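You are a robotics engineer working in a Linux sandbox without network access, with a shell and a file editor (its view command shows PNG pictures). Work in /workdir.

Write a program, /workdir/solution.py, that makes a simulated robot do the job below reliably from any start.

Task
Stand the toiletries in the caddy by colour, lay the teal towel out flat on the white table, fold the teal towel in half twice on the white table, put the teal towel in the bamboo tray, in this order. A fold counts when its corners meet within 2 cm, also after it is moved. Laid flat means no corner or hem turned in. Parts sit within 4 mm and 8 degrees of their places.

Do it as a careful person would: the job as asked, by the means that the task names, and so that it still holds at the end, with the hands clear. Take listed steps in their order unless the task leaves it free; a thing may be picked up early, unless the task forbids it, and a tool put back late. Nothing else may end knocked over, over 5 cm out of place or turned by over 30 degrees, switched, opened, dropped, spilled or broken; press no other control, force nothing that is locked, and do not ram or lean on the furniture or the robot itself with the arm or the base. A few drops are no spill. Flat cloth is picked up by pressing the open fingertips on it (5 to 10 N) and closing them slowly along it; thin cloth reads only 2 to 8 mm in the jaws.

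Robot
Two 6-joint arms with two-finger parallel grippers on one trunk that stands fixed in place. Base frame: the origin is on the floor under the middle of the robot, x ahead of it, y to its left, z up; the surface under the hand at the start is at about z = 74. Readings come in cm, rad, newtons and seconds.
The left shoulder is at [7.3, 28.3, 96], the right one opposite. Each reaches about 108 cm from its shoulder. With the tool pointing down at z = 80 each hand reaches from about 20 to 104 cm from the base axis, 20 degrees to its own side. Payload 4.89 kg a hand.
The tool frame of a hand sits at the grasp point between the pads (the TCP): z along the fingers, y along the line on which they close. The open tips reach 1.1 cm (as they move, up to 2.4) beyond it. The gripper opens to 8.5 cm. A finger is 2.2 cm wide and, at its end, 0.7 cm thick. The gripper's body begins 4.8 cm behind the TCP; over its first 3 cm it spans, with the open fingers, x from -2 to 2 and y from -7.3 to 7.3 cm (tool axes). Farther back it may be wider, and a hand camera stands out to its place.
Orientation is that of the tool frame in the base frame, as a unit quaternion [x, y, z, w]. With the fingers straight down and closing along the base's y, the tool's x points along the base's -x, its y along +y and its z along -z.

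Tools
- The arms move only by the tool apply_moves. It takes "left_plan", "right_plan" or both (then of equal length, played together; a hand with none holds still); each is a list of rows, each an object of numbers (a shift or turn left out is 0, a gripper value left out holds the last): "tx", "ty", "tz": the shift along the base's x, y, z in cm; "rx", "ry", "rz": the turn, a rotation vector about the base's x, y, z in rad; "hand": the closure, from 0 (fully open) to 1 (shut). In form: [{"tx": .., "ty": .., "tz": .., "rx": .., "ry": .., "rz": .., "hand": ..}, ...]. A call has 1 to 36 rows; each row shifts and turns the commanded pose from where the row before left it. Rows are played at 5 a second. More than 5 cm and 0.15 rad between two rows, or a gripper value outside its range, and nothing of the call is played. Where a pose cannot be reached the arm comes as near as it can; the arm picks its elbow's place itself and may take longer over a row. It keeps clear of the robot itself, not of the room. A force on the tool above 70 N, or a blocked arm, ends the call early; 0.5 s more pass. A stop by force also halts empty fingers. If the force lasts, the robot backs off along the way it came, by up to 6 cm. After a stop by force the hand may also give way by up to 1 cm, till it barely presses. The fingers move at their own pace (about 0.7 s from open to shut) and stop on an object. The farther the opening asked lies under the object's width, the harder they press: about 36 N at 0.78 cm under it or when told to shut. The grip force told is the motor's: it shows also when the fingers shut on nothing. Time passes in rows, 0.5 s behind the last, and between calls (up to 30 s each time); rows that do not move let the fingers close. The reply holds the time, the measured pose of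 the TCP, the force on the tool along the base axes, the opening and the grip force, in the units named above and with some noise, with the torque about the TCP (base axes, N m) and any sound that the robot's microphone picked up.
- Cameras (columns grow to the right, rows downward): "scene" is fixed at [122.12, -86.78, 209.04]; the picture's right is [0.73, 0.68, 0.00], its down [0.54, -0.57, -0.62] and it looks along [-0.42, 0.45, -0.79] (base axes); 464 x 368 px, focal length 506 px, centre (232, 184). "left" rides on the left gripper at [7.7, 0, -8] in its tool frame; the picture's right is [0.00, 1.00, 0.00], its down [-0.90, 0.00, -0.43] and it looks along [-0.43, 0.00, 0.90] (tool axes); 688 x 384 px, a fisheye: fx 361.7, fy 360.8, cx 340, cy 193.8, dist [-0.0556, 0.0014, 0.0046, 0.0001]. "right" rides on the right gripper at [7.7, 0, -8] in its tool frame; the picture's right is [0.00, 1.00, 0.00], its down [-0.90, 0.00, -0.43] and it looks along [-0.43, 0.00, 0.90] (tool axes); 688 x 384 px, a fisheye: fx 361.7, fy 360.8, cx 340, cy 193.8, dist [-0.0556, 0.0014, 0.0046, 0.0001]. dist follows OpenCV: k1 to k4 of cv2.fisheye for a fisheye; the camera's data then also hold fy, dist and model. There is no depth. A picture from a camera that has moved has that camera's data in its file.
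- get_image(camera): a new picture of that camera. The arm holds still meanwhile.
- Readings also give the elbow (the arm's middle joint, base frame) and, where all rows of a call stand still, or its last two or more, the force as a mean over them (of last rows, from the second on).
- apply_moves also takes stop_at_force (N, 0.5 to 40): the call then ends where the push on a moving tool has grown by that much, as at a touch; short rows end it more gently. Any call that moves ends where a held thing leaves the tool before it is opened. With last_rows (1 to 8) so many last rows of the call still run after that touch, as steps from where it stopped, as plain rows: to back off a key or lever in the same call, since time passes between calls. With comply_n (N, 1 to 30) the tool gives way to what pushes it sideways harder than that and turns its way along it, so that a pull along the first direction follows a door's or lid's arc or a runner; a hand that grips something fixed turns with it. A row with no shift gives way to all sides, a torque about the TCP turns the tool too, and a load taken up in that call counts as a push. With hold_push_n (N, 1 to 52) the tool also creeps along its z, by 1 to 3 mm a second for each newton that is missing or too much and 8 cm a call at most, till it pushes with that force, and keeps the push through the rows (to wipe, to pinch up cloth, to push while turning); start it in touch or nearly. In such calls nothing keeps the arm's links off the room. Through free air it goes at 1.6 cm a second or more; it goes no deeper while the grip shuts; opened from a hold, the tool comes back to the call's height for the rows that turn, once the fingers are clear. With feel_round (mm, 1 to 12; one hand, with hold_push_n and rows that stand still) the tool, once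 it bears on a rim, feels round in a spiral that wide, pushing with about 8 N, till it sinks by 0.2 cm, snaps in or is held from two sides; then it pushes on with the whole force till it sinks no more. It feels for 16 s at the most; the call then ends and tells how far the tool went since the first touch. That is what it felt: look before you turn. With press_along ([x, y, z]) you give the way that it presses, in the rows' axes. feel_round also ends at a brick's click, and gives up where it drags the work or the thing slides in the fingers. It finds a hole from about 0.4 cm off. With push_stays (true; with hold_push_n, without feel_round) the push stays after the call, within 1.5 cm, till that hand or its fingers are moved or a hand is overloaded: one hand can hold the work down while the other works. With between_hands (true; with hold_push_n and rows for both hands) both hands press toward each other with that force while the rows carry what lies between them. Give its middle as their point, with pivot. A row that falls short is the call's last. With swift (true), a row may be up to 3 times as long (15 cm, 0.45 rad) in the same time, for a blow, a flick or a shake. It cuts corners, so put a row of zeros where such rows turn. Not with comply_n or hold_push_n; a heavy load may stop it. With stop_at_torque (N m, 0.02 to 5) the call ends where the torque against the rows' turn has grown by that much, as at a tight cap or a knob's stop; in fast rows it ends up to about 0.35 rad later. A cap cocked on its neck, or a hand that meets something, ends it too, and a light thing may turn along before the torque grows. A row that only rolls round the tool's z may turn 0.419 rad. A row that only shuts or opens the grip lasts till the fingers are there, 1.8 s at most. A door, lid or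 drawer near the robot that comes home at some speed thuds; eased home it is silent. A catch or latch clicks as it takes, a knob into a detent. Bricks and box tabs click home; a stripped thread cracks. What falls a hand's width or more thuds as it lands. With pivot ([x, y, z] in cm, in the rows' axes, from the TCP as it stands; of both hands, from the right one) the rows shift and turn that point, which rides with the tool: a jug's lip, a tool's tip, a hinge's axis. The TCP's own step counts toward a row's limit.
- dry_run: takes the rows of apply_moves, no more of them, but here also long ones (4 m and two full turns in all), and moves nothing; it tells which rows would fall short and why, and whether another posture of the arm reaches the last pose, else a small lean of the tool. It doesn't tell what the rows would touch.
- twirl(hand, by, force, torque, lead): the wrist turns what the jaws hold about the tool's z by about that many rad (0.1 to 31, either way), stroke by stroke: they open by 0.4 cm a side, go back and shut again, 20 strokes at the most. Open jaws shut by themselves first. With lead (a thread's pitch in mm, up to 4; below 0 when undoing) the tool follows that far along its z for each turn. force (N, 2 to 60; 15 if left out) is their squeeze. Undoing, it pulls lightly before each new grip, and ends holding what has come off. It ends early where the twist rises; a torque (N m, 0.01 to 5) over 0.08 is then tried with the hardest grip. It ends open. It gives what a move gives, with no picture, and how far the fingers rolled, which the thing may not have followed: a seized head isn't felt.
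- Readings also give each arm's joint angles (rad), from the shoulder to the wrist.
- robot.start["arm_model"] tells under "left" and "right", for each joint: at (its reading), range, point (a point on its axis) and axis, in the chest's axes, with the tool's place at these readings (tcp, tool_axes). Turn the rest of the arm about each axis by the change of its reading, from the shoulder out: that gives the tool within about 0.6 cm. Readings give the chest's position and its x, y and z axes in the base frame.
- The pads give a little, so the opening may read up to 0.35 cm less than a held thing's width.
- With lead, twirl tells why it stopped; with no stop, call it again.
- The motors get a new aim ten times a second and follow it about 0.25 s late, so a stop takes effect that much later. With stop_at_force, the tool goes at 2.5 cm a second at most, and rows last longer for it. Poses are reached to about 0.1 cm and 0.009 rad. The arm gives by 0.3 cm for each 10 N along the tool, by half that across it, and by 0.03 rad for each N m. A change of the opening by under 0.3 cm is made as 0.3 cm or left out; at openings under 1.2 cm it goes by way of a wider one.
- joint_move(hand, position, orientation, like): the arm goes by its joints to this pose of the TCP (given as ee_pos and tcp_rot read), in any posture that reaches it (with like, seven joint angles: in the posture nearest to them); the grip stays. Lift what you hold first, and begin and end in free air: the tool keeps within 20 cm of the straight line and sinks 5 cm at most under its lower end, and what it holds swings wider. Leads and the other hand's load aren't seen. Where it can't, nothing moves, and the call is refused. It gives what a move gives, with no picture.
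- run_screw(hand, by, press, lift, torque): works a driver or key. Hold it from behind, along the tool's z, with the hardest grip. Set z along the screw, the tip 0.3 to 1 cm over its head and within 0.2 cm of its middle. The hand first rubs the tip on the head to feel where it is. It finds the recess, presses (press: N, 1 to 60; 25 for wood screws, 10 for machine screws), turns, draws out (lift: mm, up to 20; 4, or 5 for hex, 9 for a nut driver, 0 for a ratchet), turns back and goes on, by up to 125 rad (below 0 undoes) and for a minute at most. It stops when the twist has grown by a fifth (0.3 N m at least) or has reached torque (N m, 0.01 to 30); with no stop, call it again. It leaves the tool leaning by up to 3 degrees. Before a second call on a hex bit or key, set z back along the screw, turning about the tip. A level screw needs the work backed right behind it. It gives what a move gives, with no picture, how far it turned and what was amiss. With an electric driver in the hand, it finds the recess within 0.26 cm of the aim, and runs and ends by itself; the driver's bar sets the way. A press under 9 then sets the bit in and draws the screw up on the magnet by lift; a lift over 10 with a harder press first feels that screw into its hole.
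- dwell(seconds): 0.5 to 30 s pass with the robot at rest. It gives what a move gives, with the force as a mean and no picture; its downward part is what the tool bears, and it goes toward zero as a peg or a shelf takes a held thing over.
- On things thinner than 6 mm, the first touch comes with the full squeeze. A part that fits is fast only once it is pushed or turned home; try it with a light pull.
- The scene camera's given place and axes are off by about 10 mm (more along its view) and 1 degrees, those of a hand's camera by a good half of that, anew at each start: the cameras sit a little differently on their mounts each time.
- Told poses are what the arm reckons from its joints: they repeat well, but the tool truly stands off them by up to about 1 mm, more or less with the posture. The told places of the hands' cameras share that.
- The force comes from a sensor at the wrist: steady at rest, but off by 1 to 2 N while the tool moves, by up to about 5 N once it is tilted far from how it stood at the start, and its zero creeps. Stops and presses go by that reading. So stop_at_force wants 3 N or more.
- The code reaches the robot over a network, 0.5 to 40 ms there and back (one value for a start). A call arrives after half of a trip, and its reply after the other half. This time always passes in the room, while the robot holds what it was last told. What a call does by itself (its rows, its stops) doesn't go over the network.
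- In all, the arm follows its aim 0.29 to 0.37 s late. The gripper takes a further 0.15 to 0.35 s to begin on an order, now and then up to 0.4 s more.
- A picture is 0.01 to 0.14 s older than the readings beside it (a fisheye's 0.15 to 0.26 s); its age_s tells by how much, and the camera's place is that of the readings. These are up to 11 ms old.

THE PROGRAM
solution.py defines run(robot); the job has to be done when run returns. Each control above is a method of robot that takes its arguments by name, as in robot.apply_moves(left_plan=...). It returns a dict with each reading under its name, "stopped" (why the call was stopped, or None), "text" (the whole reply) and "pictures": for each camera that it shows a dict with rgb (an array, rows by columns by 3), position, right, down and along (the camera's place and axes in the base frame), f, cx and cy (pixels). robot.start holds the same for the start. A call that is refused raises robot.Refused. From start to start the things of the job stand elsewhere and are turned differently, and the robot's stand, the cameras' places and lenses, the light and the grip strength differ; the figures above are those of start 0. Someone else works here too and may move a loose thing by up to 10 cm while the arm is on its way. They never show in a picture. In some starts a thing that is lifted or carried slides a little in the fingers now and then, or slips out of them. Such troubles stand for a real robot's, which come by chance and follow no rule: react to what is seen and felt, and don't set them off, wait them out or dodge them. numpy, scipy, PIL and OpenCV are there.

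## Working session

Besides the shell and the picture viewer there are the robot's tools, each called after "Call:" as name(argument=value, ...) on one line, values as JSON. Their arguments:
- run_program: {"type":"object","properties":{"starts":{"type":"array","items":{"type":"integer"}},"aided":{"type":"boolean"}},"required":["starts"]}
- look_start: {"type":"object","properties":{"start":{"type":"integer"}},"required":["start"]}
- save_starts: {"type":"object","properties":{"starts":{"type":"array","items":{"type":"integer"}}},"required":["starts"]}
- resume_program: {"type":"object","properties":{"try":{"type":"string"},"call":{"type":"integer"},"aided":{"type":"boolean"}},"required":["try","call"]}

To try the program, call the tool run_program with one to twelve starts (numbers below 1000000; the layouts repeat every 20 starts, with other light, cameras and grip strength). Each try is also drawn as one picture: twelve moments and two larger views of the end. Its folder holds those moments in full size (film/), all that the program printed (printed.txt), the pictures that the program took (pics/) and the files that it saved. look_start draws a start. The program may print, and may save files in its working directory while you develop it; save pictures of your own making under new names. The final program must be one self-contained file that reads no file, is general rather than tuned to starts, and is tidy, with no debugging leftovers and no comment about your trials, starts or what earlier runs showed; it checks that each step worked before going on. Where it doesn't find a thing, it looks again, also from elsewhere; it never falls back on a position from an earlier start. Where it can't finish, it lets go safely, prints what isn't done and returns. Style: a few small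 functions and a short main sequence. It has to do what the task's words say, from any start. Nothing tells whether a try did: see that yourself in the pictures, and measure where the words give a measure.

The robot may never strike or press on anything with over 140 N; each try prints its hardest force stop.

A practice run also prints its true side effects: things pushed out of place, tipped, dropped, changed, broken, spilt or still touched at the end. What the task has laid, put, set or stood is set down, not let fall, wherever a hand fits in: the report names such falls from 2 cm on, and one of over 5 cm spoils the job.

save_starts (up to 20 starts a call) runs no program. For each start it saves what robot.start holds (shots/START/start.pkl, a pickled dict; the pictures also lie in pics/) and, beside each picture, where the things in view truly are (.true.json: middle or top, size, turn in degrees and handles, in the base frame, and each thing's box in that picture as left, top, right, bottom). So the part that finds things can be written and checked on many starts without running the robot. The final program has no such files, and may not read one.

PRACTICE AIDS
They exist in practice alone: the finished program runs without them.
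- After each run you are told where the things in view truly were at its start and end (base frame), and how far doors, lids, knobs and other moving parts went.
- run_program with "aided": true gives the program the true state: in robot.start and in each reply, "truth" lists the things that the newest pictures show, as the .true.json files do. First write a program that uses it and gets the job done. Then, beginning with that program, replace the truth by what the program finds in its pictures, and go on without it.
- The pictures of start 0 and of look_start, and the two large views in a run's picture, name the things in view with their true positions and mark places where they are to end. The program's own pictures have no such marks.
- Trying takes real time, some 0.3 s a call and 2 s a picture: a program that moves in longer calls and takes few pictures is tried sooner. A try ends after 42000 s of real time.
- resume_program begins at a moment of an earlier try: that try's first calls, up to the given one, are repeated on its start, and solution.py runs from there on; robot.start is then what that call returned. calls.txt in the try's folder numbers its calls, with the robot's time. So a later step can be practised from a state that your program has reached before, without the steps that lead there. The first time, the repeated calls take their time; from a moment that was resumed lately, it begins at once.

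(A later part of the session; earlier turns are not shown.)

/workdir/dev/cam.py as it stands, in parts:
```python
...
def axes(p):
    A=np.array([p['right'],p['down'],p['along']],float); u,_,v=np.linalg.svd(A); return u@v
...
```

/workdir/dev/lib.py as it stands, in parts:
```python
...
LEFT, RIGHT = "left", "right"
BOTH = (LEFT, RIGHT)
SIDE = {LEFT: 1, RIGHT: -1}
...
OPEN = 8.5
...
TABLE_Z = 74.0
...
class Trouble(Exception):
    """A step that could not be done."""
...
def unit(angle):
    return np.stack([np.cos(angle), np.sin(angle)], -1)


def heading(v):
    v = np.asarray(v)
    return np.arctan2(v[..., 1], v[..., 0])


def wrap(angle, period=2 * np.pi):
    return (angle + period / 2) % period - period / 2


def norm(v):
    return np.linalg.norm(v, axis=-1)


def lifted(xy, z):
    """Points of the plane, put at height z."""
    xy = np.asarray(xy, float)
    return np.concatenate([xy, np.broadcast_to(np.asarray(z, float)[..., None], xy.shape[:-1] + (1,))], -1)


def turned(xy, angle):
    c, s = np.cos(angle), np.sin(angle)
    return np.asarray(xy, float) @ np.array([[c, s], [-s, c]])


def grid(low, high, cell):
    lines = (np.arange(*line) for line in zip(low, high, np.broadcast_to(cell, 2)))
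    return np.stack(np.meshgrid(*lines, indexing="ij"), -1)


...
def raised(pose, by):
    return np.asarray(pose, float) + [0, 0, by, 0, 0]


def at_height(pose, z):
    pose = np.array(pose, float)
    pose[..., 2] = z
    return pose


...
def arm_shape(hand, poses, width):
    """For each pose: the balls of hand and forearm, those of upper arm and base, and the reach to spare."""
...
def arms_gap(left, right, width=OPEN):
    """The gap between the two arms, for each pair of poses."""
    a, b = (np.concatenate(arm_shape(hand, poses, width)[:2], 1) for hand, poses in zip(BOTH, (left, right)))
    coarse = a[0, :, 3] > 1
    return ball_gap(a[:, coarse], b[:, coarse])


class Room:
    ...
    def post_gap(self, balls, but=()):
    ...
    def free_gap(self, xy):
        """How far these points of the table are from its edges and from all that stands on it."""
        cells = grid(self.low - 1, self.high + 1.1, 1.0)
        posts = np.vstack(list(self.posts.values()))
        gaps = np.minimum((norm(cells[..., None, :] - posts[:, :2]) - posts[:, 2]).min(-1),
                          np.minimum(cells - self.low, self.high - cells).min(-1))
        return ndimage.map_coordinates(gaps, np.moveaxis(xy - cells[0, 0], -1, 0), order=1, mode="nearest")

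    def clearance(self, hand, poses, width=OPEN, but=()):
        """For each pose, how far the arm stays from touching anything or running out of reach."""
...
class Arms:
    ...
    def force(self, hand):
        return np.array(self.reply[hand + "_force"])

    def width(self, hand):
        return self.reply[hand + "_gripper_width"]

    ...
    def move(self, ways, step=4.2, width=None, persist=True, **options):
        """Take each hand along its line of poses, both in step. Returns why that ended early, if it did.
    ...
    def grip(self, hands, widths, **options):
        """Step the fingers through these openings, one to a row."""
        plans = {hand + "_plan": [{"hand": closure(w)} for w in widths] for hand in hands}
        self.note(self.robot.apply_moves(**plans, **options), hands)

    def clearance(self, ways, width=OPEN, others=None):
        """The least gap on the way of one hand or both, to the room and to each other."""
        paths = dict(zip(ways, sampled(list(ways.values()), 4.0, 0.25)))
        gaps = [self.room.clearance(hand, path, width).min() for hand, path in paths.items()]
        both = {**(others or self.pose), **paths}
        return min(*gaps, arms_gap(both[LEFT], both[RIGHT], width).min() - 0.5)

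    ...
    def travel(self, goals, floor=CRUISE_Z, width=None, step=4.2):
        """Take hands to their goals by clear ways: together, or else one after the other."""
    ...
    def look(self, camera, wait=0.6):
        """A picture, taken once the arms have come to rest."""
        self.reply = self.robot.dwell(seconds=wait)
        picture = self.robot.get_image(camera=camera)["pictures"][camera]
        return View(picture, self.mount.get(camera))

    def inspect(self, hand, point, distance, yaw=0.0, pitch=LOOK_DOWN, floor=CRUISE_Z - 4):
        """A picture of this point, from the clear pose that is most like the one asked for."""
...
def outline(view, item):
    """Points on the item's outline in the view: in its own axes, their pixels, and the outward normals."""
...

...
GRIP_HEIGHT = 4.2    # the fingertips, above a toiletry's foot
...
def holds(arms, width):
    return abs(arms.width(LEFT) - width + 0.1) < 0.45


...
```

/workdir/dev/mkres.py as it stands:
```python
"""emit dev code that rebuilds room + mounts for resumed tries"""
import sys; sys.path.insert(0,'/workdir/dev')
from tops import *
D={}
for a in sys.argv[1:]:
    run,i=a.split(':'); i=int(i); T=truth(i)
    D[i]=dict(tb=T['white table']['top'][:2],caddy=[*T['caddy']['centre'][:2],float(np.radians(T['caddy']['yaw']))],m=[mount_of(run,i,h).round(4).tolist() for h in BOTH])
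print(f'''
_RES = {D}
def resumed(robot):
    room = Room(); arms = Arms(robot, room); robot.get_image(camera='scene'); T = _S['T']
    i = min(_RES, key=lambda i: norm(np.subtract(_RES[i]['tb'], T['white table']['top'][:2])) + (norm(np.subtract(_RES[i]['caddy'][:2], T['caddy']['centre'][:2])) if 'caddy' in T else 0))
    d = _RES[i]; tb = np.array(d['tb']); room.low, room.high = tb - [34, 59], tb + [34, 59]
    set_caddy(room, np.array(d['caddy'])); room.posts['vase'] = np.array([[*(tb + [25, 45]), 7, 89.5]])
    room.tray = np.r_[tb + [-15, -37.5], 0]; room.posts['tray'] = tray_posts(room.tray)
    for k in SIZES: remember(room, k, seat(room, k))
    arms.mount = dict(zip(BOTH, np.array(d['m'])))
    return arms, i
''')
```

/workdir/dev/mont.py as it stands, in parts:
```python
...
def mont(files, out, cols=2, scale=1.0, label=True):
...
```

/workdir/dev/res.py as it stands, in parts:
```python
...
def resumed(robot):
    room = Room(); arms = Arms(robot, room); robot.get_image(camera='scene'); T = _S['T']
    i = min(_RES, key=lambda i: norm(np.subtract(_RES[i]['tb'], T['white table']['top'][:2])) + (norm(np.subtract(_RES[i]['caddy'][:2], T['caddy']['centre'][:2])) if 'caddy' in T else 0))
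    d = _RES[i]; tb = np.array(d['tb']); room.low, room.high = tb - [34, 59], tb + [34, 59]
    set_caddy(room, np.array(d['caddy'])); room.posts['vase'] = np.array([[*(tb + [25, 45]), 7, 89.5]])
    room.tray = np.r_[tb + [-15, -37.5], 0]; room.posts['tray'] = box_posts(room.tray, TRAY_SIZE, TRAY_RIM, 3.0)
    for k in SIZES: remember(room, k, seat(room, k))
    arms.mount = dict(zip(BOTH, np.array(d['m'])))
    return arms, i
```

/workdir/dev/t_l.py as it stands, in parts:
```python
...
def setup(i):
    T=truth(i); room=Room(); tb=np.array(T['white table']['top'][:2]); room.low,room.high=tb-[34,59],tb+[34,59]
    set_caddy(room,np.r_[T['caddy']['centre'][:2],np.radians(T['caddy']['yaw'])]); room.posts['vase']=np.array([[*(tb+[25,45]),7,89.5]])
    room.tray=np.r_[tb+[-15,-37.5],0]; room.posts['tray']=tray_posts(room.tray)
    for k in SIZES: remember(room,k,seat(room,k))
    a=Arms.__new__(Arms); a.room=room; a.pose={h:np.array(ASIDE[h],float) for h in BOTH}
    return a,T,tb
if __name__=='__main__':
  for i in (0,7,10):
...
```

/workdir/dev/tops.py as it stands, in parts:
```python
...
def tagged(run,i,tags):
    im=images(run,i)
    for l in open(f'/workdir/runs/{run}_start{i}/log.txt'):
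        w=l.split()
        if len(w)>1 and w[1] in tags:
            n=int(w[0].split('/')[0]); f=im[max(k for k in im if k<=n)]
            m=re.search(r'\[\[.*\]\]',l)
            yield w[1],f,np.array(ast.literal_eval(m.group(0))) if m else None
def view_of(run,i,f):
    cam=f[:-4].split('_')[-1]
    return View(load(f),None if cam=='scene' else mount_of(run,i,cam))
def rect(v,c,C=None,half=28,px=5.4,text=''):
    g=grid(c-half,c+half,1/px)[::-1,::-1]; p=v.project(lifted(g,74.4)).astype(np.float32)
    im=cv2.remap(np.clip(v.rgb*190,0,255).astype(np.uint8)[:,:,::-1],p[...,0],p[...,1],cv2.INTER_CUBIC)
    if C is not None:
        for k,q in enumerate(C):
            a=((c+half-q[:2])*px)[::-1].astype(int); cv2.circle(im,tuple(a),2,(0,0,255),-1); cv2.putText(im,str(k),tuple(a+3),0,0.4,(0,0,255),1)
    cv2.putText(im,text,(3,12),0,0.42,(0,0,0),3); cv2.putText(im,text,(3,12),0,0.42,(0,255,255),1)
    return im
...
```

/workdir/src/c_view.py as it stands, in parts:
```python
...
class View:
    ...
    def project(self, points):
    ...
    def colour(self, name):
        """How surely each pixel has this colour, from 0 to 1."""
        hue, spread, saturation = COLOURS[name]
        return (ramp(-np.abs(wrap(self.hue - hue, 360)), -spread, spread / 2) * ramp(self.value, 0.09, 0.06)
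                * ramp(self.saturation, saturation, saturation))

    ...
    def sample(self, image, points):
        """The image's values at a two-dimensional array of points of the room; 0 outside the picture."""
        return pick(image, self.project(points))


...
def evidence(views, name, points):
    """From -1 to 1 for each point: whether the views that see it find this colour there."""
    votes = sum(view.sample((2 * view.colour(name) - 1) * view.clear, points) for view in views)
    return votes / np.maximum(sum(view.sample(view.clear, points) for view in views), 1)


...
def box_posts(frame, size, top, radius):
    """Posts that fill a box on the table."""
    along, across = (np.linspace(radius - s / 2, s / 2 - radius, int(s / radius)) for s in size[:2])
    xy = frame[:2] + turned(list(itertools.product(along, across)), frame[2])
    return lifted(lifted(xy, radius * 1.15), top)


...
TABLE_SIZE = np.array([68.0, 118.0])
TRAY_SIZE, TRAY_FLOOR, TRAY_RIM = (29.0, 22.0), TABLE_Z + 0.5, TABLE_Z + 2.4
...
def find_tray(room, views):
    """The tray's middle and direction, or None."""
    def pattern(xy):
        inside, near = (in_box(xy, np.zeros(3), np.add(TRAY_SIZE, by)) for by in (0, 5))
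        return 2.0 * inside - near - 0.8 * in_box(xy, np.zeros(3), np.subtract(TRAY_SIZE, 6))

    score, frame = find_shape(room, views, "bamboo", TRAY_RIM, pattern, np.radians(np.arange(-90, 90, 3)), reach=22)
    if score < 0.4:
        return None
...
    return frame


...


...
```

```bash
cd /workdir; cat > src/f_towel.py <<'E'


# ---------------------------------------------------------------- seeing the towel

TOWEL = np.array([27.5, 41.0])
CLOTH_Z = TABLE_Z + 0.4
CELL = 0.2
WATCHING = {LEFT: [52, 17, 114, 0, 0.35], RIGHT: [66, -17, 112, 0, 0.2]}


def table_view(arms, camera, view=None):
    """A picture in which all that the other arm and the tall things cover counts as not seen."""
    view = view or arms.look(camera)
    posts = np.vstack(list(arms.room.posts.values()))
    posts = posts[posts[:, 3] > TABLE_Z + 3]
    balls = [np.c_[posts[:, :2], TABLE_Z + share * (posts[:, 3] - TABLE_Z - posts[:, 2] / 2), posts[:, 2] * 1.2]
             for share in (0.4, 0.6, 0.8, 1)]
    balls += [part[0] + [0, 0, 0, 1.5] for hand in BOTH if hand != camera
              for part in arm_shape(hand, arms.pose[hand], OPEN)[:2]]
    for *middle, radius in np.vstack(balls):
        if (middle - view.position) @ view.axes[2] > 0:
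            size = 1.1 * view.picture["f"] * radius / norm(middle - view.position)
            cv2.circle(view.clear, view.project(middle).astype(int).tolist(), int(size) + 1, 0, -1)
    return view


class Cloth:
    """The towel as it shows from above: the cells that it covers, its outline (anticlockwise) and its corners."""

    def __init__(self, room, views):
        self.origin = room.low - 5
        points = lifted(grid(self.origin, room.high + 5, CELL), CLOTH_Z)
        votes = weights = best = 0
        for view in views:
            rays = view.position - points
            sight = view.sample(view.clear, points) * rays[..., 2] / norm(rays)
            weight = sight ** 6 / norm(rays) ** 2
            votes, weights = votes + weight * view.sample(view.colour("teal"), points), weights + weight
            best = np.maximum(best, sight)
        covered = ndimage.gaussian_filter(votes / (weights + 1e-12), 1) > 0.5
        covered = cv2.morphologyEx(covered.astype(np.uint8), cv2.MORPH_OPEN, np.ones((3, 3)))
        lines = cv2.findContours(covered, cv2.RETR_EXTERNAL, cv2.CHAIN_APPROX_NONE)[0]
        line = max(lines, key=cv2.contourArea, default=np.zeros((1, 1, 2), np.int32))
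        self.area = cv2.contourArea(line) * CELL ** 2
        self.mask = cv2.drawContours(0 * covered, [line], 0, 1, -1)
        self.sight = ndimage.minimum_filter(best, 9)[line[:, 0, 1], line[:, 0, 0]]
        self.outline = ndimage.gaussian_filter1d(self.origin + CELL * line[:, 0, ::-1], 1, axis=0, mode="wrap")
        self.middle = self.origin + CELL * np.argwhere(self.mask).mean(0)
        back, ahead = (np.roll(self.outline, steps, 0) - self.outline for steps in (14, -14))
        self.angles = (heading(back) - heading(ahead)) % (2 * np.pi)
        self.inward = unit(heading(ahead) + self.angles / 2)
        self.corners = np.nonzero((self.angles == ndimage.minimum_filter1d(self.angles, 25, mode="wrap"))
                                  & (self.angles < 2.4))[0]

    def between(self, first, last):
        """The outline from one of its points on to another."""
        return np.roll(self.outline, -first, 0)[:(last - first) % len(self.outline) + 1]

    def bulge(self, first, last):
        """How far the outline strays from the straight line between two of its points."""
        part = self.between(first, last) - self.outline[first]
        return np.abs(turned(part, -heading(part[-1]))[:, 1]).max()

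    def rectangle(self):
        """The four corners, if the outline has just four straight sides that meet squarely; else None."""
        four = np.sort(sorted(self.corners, key=lambda k: self.angles[k])[:4])
        if len(four) < 4 or max(self.bulge(a, b) for a, b in zip(four, np.roll(four, -1))) > 1.3:
            return None
        corners = self.outline[four] - 0.25 * self.inward[four]
        directions = heading(np.roll(corners, -1, 0) - corners)
        square = np.abs(wrap(directions - np.roll(directions, 1) - np.pi / 2)).max() < 0.16
        return corners if square and np.abs(self.angles[four] - np.pi / 2).max() < 0.45 else None

    def drift(self, view, xy):
        """How far the cloth round xy lies from where it was seen, and the area that does not match even so."""
        first = np.round((xy - self.origin) / CELL).astype(int)
        points = self.origin + CELL * (first + grid([-60, -60], [61, 61], 1))
        seen = evidence([view], "teal", lifted(points, CLOTH_Z)).astype(np.float32)
        known = np.pad(self.mask, 68)[first[0]:first[0] + 137, first[1]:first[1] + 137]
        fits = cv2.matchTemplate(2 * known.astype(np.float32) - 1, seen, cv2.TM_CCORR)
        shifts = -CELL * grid([-8, -8], [9, 9], 1)
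        misses = (np.abs(seen).sum() - fits) / 2 * CELL ** 2 + 0.8 * norm(shifts)
        return shifts.reshape(-1, 2)[misses.argmin()], misses.min()


def see_towel(arms):
    """Look the table over from above, till the whole outline of the towel has been seen steeply."""
    room = arms.room
    arms.travel(WATCHING, width=OPEN)
    views = [table_view(arms, hand) for hand in BOTH]
    spots = list(room.low + TABLE_SIZE * [[0.25, 0.25], [0.25, 0.7], [0.7, 0.25], [0.7, 0.7]])
    for _ in range(7):
        cloth = Cloth(room, views)
        log("   cloth", len(views), round(cloth.area), round(cloth.sight.min(), 2))  #D
        if cloth.area > 100 and cloth.sight.min() > 0.75:
            break
        spot = cloth.outline[cloth.sight.argmin()] if cloth.area > 100 or not spots else spots.pop(0)
        hand = LEFT if spot[1] > 0 else RIGHT
        views.append(table_view(arms, hand, arms.inspect(hand, lifted(spot, TABLE_Z), 42 + len(views), 0, 0.3)))
    if cloth.area < 100:
        raise Trouble("the towel is not to be seen")
    return cloth


def sides(corners):
    return norm(np.roll(corners, -1, 0) - corners)
E
cat > src/g_cloth.py <<'E'


# ---------------------------------------------------------------- holding cloth

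PINCH = 4.6          # the opening with which the fingertips are set on the cloth
LOW = TABLE_Z + 0.9  # fingertips that hold cloth just off the table
HOVER = TABLE_Z + 9


def way_gaps(arms, hand, ways, width=PINCH):
    """The least clearance along each of many ways."""
    return arms.room.clearance(hand, ways.reshape(-1, 5), width).reshape(ways.shape[:2]).min(1)


def variants(points, yaw):
    """Ways that take the fingertips through these points, with the hand turned by half turns and leaning."""
    return np.array([lifted(lifted(points, wrap(yaw, np.pi) + flip * np.pi), pitch)
                     for flip in (0, 1, -1) for pitch in (0, 0.15, -0.15, 0.3, -0.3)])


def assign(arms, grips, choices=BOTH):
    """Give each grip, an array of ways to choose from, a hand and a way. Returns their merit and the ways, if clear."""
    best = -np.inf, None
    for hands in itertools.permutations(choices, len(grips)):
        short = []
        for hand, ways in zip(hands, grips):
            gaps = np.minimum(way_gaps(arms, hand, ways), 2.0)
            costs = 4 * np.abs(ways[:, 0, 4]) + 0.15 * np.abs(ways[:, :, 3]).max(1)
            costs += 0.004 * norm(ways[:, :, :2] - [20, 42 * SIDE[hand]]).max(1)
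            short.append([(gaps[k], costs[k], ways[k]) for k in np.argsort(costs) if gaps[k] > 0.3])
        for choice in itertools.product(*short):
            gaps, costs, ways = zip(*choice)
            ways, gap = dict(zip(hands, ways)), min(gaps)
            if len(hands) == 2 and gap - sum(costs) > best[0]:
                gap = min(gap, arms_gap(ways[LEFT], ways[RIGHT], PINCH).min() - 0.5)
            if gap > 0.3 and gap - sum(costs) > best[0]:
                best = gap - sum(costs), ways
    return best


def pinch(arms, cloth, poses, opening=PINCH, force=7, leeway=25):
    """Press the open fingertips on the cloth and close them slowly along it, if it still lies as it was seen.

    Returns whether all of these hands then hold it.
    """
    hands = list(poses)
    arms.travel({hand: at_height(poses[hand], HOVER) if hand in poses else ASIDE[hand] for hand in BOTH},
                floor=HOVER + 3, width=opening)
    drifts = [cloth.drift(table_view(arms, hand), poses[hand][:2]) for hand in hands]
    log("   drift", drifts)  #D
    if max(miss for _, miss in drifts) > leeway:
        return False
    for hand, (shift, _) in zip(hands, drifts):
        pose = poses[hand] + np.r_[shift, 0, 0, 0]
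        arms.move({hand: [at_height(pose, HOVER - 2)]})
        arms.move({hand: [at_height(pose, TABLE_Z + 0.7)]}, step=0.5, stop_at_force=4)
    closing = [opening] * 3 + list(np.linspace(opening, 0, int(2 * opening) + 1)) + [0]
    arms.grip(hands, closing, hold_push_n=force, press_along=[0, 0, -1])
    log("   pinch", {hand: (arms.pose[hand], arms.width(hand)) for hand in hands})  #D
    if not arms.reply["stopped"]:
        arms.move({hand: [raised(arms.pose[hand], 1.5)] for hand in hands}, step=0.8)
        if holds_cloth(arms, hands):
            return True
    release(arms, hands)
    return False


def holds_cloth(arms, hands):
    return all(0.12 < arms.width(hand) < 3 for hand in hands)


def release(arms, hands, smooth=True, opening=PINCH + 0.6):
    """Open and rise; to smooth the pinched fold out, the fingertips bear lightly on it as they part."""
    if smooth:
        arms.grip(hands, [0] * 4 + list(np.linspace(1.2, opening, 6)), hold_push_n=3, press_along=[0, 0, -1])
    arms.grip(hands, [opening] if smooth else np.linspace(1.2, opening, 6))
    arms.move({hand: [raised(arms.pose[hand], up) for up in (1, 3, 9)] for hand in hands}, step=2.0)


def stretch(arms, most=2.5):
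    """Draw the hands apart till the cloth between them is taut."""
    apart = np.r_[unit(heading(arms.pose[LEFT] - arms.pose[RIGHT])), 0, 0, 0]
    span = norm((arms.pose[LEFT] - arms.pose[RIGHT])[:2])  #D
    arms.move({hand: [arms.pose[hand] + most * SIDE[hand] * apart] for hand in BOTH}, step=0.12, stop_at_force=4)
    log("   stretch", span, norm((arms.pose[LEFT] - arms.pose[RIGHT])[:2]), (arms.force(RIGHT) - arms.force(LEFT)) @ apart[:3] / 2, arms.reply["stopped"])  #D


# ---------------------------------------------------------------- laying the towel out

def free_stretches(room, hang, breadth):
    """Rows of start, direction, extra pull and merit, for drawing hanging cloth out over the table."""
    starts = grid(room.low + 3, room.high, 2.5).reshape(-1, 2)
    starts = starts[(room.free_gap(starts) > 4) & (starts[:, 0] < 85) & (np.abs(starts[:, 1]) < 40)]
    angles, found = np.arange(-np.pi, np.pi, np.pi / 12), []
    for extra in (10, 5, 1):
        swept = grid([-1, -0.5], [hang + extra + 4.1, 0.51], np.array([(hang + extra + 5) / 10, 1 / 8]))
        swept = np.array([turned(swept.reshape(-1, 2) * [1, breadth], angle) for angle in angles])
        gaps = room.free_gap(starts[:, None, None] + swept).min(2)
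        i, j = np.nonzero(gaps > 1)
        middles = starts[i] + (extra + hang / 2) * unit(angles[j])
        merit = np.minimum(gaps[i, j], 4) + 0.1 * extra - 0.08 * norm(middles - [56, -3])
        found.append(np.c_[starts[i], angles[j], np.full(len(i), extra), merit])
    return np.vstack(found)


def drawing_ways(poses, start, angle, extra, turn, hang):
    """Ways, by option and hand, that lift the cloth clear, bring it over start, and draw it out toward angle."""
    going, drawing = np.array([0, 1 / 3, 2 / 3, 1, 1, 1]), np.array([0, 0, 0, 0, 0.5, 1])
    here = poses[:, :2].mean(0)
    middles = here + going[:, None] * (start - here)[:, None] + drawing[:, None] * ((hang + extra) * unit(angle).T).T[:, None]
    heights = LOW + (1 - drawing) * (12 + going * (hang + 1 - 12))
    turns = going * turn[:, None]
    return np.stack([lifted(lifted(lifted(middles + norm(pose[:2] - here) * unit(heading(pose[:2] - here) + turns), heights),
                                   pose[3] + turns), pose[4] * (1 - going)) for pose in poses], 1)


def plan_drawing(arms, poses, options, facing, period, hang):
    """The ways for the best of these stretches that the hands can follow from their poses, or None.

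    The cloth has to be drawn toward facing, give or take period, so the hands turn as one.
    """
    room, hands, leaning = arms.room, list(poses), np.array([0, 1 / 3, 2 / 3, 1, 0.5, 0])
    turns = wrap(options[:, 2] - facing, period)
    options = np.c_[options, turns][np.argsort(0.5 * np.abs(turns) - options[:, 4])]
    for batch in np.array_split(options[:4000], 40):
        ways = drawing_ways(np.array(list(poses.values())), batch[:, :2], *batch.T[[2, 3, 5]], hang)
        under = np.linspace(ways[:, 0, 1:3, :2], ways[:, -1, 1:3, :2], 5, axis=1).reshape(len(batch), 10, 2)
        ways = ways[room.post_gap(lifted(lifted(under, TABLE_Z + 6), 3)) > 1]
        clear = np.ones(len(ways), bool)
        for k, hand in enumerate(hands):
            leans = np.array([ways[:, k] + lean * np.outer(leaning, [0, 0, 0, 0, 1]) for lean in (0, 0.6, -0.6)])
            gaps = np.minimum(way_gaps(arms, hand, leans.reshape(-1, 6, 5), 1).reshape(3, -1), [[2], [1.9], [1.9]])
            ways[:, k] = leans[gaps.argmax(0), np.arange(len(ways))]
            clear &= gaps.max(0) > 1
        for way in ways[clear][:8]:
            if arms.clearance(dict(zip(hands, way)), 1, ASIDE) > 0.3:
                return dict(zip(hands, way))
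    return None


def holds_to_try(cloth, let_go_at, tries):
    """Where to take the towel up next, best first: the corners, the length that will hang, and its breadth.

    Best is a straight edge as long as one of the towel's own, by both of its ends. Failing that, the two
    ends of a diagonal, or else a single tip: from either, the towel falls open further.
    """
    found = []
    doubt = {k: 3 * max(cloth.angles[k] - 1.75, 0) + 1.5 * max(1.3 - cloth.angles[k], 0)
             + 1.5 * (norm(let_go_at - cloth.outline[k]) < 7).any() for k in cloth.corners}
    for a, b in itertools.permutations(cloth.corners, 2):
        length, bulge = norm(cloth.outline[a] - cloth.outline[b]), cloth.bulge(a, b)
        for edge, other in (TOWEL, TOWEL[::-1]):
            if -3.5 < length - edge < 1.5 and bulge < 3 and cloth.area > 380:
                found.append((10 - doubt[a] - doubt[b] - bulge - 0.6 * abs(length - edge), (a, b), other - 3, edge))
        if a < b and length > norm(TOWEL) - 5 and tries % 4 != 3:
            found.append((4.5 - 0.5 * (doubt[a] + doubt[b]) - 0.3 * abs(length - norm(TOWEL)), (a, b), 24, length))
    for k in cloth.corners:
        far = norm(let_go_at - cloth.outline[k]).min() if len(let_go_at) else norm(cloth.outline[k] - cloth.middle)
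        found.append((0.03 * far - 1 - 0.5 * abs(cloth.angles[k] - 1.5), (k,), norm(TOWEL) - 3, 18))
    log("   holds", [(round(f[0], 1), [cloth.outline[k].round(0).tolist() for k in f[1]]) for f in sorted(found, reverse=True)[:4]])  #D
    return [hold[1:] for hold in sorted(found, reverse=True)]


def spread(arms, cloth, let_go_at, tries):
    """Take the towel up and draw it out over the table once. Returns where the hands let go of it."""
    for corners, hang, breadth in holds_to_try(cloth, let_go_at, tries):
        points = [cloth.outline[k] + (1.9 + max(1.5 - cloth.angles[k], 0)) * cloth.inward[k] for k in corners]
        yaw = heading(points[1] - points[0] if len(points) == 2 else cloth.inward[corners[0]])
        ways = assign(arms, [variants([[*xy, z] for z in (LOW, HOVER, LOW + 12)], yaw) for xy in points])[1]
        if ways:
            poses = {hand: way[0] for hand, way in ways.items()}
            facing = yaw - np.pi / 2 if len(points) == 2 else next(iter(poses.values()))[3]
            period = 2 * np.pi if breadth in TOWEL else np.pi
            ways = plan_drawing(arms, poses, free_stretches(arms.room, hang, breadth), facing, period, hang)
        log("   plan", np.round(points, 1).tolist(), hang, ways and {h: w[[0, 3, 5]].round(1).tolist() for h, w in ways.items()})  #D
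        if ways:
            break
    else:
        raise Trouble("there is no way to take the towel up")
    hands = list(ways)
    if not pinch(arms, cloth, poses, leeway=25 if cloth.area > 450 else 50):
        return let_go_at
    arms.move({hand: ways[hand][:4] for hand in hands}, step=3.0)
    if len(hands) == 2 and holds_cloth(arms, hands):
        stretch(arms)
    arms.robot.dwell(seconds=1.5)
    arms.move({hand: ways[hand][4:] + np.r_[(arms.pose[hand] - ways[hand][3])[:2], 0, 0, 0] for hand in hands}, step=2.5)
    log("   widths", [arms.width(hand) for hand in hands])  #D
    release(arms, hands)
    return np.array([arms.pose[hand][:2] for hand in hands])
E
python3 - <<'E'
import re
p='/workdir/src/e_items.py'; s=open(p).read()
s=s.replace('PARKED = {LEFT: [56, 27, 110, 0, 0], RIGHT: [50, -33, 108, 0, 0]}','ASIDE = {LEFT: [56, 27, 110, 0, 0], RIGHT: [50, -33, 108, 0, 0]}').replace('PARKED','ASIDE')
open(p,'w').write(s)
p='/workdir/src/c_view.py'; s=open(p).read()
s=s.replace('''    room.posts["tray"] = box_posts(frame, TRAY_SIZE, TRAY_RIM, 3.0)
    return frame
''','''    room.posts["tray"] = tray_posts(frame)
    return frame


def tray_posts(frame):
    """Thin posts along the tray's rim, and low ones that mark its floor as taken."""
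    ends = np.array([[1, 1], [-1, 1], [-1, -1], [1, -1]]) * np.subtract(TRAY_SIZE, 0.8) / 2
    rim = frame[:2] + turned(np.linspace(ends, np.roll(ends, 1, 0), 18, endpoint=False).reshape(-1, 2), frame[2])
    return np.vstack([lifted(lifted(rim, 0.7), TRAY_RIM), box_posts(frame, TRAY_SIZE, TABLE_Z - 2, 3.0)])
''')
open(p,'w').write(s)
for p in ('/workdir/dev/t_l.py','/workdir/dev/mkres.py'):
    s=open(p).read().replace('PARKED','ASIDE').replace('box_posts(room.tray, TRAY_SIZE, TRAY_RIM, 3.0)','tray_posts(room.tray)'); open(p,'w').write(s)
E
cat > dev/t_c.py <<'E'
import sys; sys.path.insert(0,'/workdir/dev')
import lib; lib.log=lambda *a: None
from tops import *
from t_l import setup
import time
def draw(v,cl,C,text,holds=(),half=28,px=5.4):
    c=(cl.outline.min(0)+cl.outline.max(0))/2; im=rect(v,c,C,text=text,half=half,px=px).copy()
    P=lambda q: tuple(((c+half-q[:2])*px)[::-1].astype(int).tolist())
    for q in cl.outline[::3]: cv2.circle(im,P(q),0,(0,255,255),-1)
    for k in cl.corners: cv2.circle(im,P(cl.outline[k]),5,(255,0,0),1); cv2.putText(im,str(int(np.degrees(cl.angles[k]))),P(cl.outline[k]-4*cl.inward[k]+[-1,2]),0,0.35,(255,0,0),1)
    for h in holds[:1]:
        cv2.line(im,P(cl.outline[h[0][0]]),P(cl.outline[h[0][-1]]+0.01),(255,0,255),2); cv2.circle(im,P(cl.outline[h[0][0]]),8,(255,0,255),2)
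    return im
if __name__=='__main__':
  ims=[]
  for i in (0,1,2,3,4,5,6,7,8,10):
    a,T,tb=setup(i)
    for t,f,C in tagged('008',i,sys.argv[1].split(',')):
        v=view_of('008',i,f); t0=time.time(); cl=Cloth(a.room,[table_view(a,'left',v)]); r=cl.rectangle()
        H=holds_to_try(cl,np.zeros((0,2)) if t=='TOWEL' else C[2:3,:2],0)
        print(i,t,round(cl.area),round(cl.sight.min(),2),None if r is None else (sides(r),norm(r[:,None]-C[:,:2]).min(1)),round(time.time()-t0,2))
        ims.append(draw(v,cl,C,f'{i} {t}',H))
  mont(ims[:20],'m.png',5)
E
cd dev; sh build.sh; python3 t_c.py STRIP,LAID
```

```text
0 STRIP 527 0.0 None 0.08
1 STRIP 570 0.0 None 0.06
1 LAID 552 0.0 None 0.07
1 LAID 1032 0.0 None 0.06
1 LAID 1033 0.0 None 0.06
2 STRIP 537 0.0 None 0.06
2 LAID 542 0.0 None 0.06
3 STRIP 654 0.0 None 0.06
3 LAID 348 0.0 None 0.06
3 LAID 392 0.89 None 0.06
3 LAID 379 0.89 None 0.06
4 STRIP 561 0.0 None 0.06
4 LAID 436 0.0 None 0.06
4 LAID 331 0.89 None 0.06
4 LAID 337 0.9 None 0.06
5 STRIP 507 0.0 None 0.06
5 LAID 1099 0.71 (array([27.7, 40.5, 26.7, 40.6]), array([0.1, 0.2, 0.3, 0.2])) 0.07
5 LAID 1097 0.0 (array([27.7, 40.7, 26.6, 40.5]), array([0.1, 0.2, 0. , 0.2])) 0.06
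5 LAID 1082 0.68 (array([27.7, 40.6, 26.1, 40.7]), array([0.2, 0.1, 0.3, 0.2])) 0.06
6 STRIP 565 0.0 None 0.06
6 LAID 1002 0.0 None 0.06
6 LAID 972 0.0 None 0.06
6 LAID 1002 0.0 None 0.06
7 STRIP 465 0.0 None 0.06
8 STRIP 520 0.0 None 0.06
8 LAID 629 0.0 None 0.06
8 LAID 323 0.92 None 0.06
8 LAID 358 0.92 None 0.07
10 STRIP 366 0.93 None 0.06
10 LAID 376 0.94 None 0.06
10 LAID 478 0.7 None 0.06
10 LAID 513 0.0 None 0.06
```

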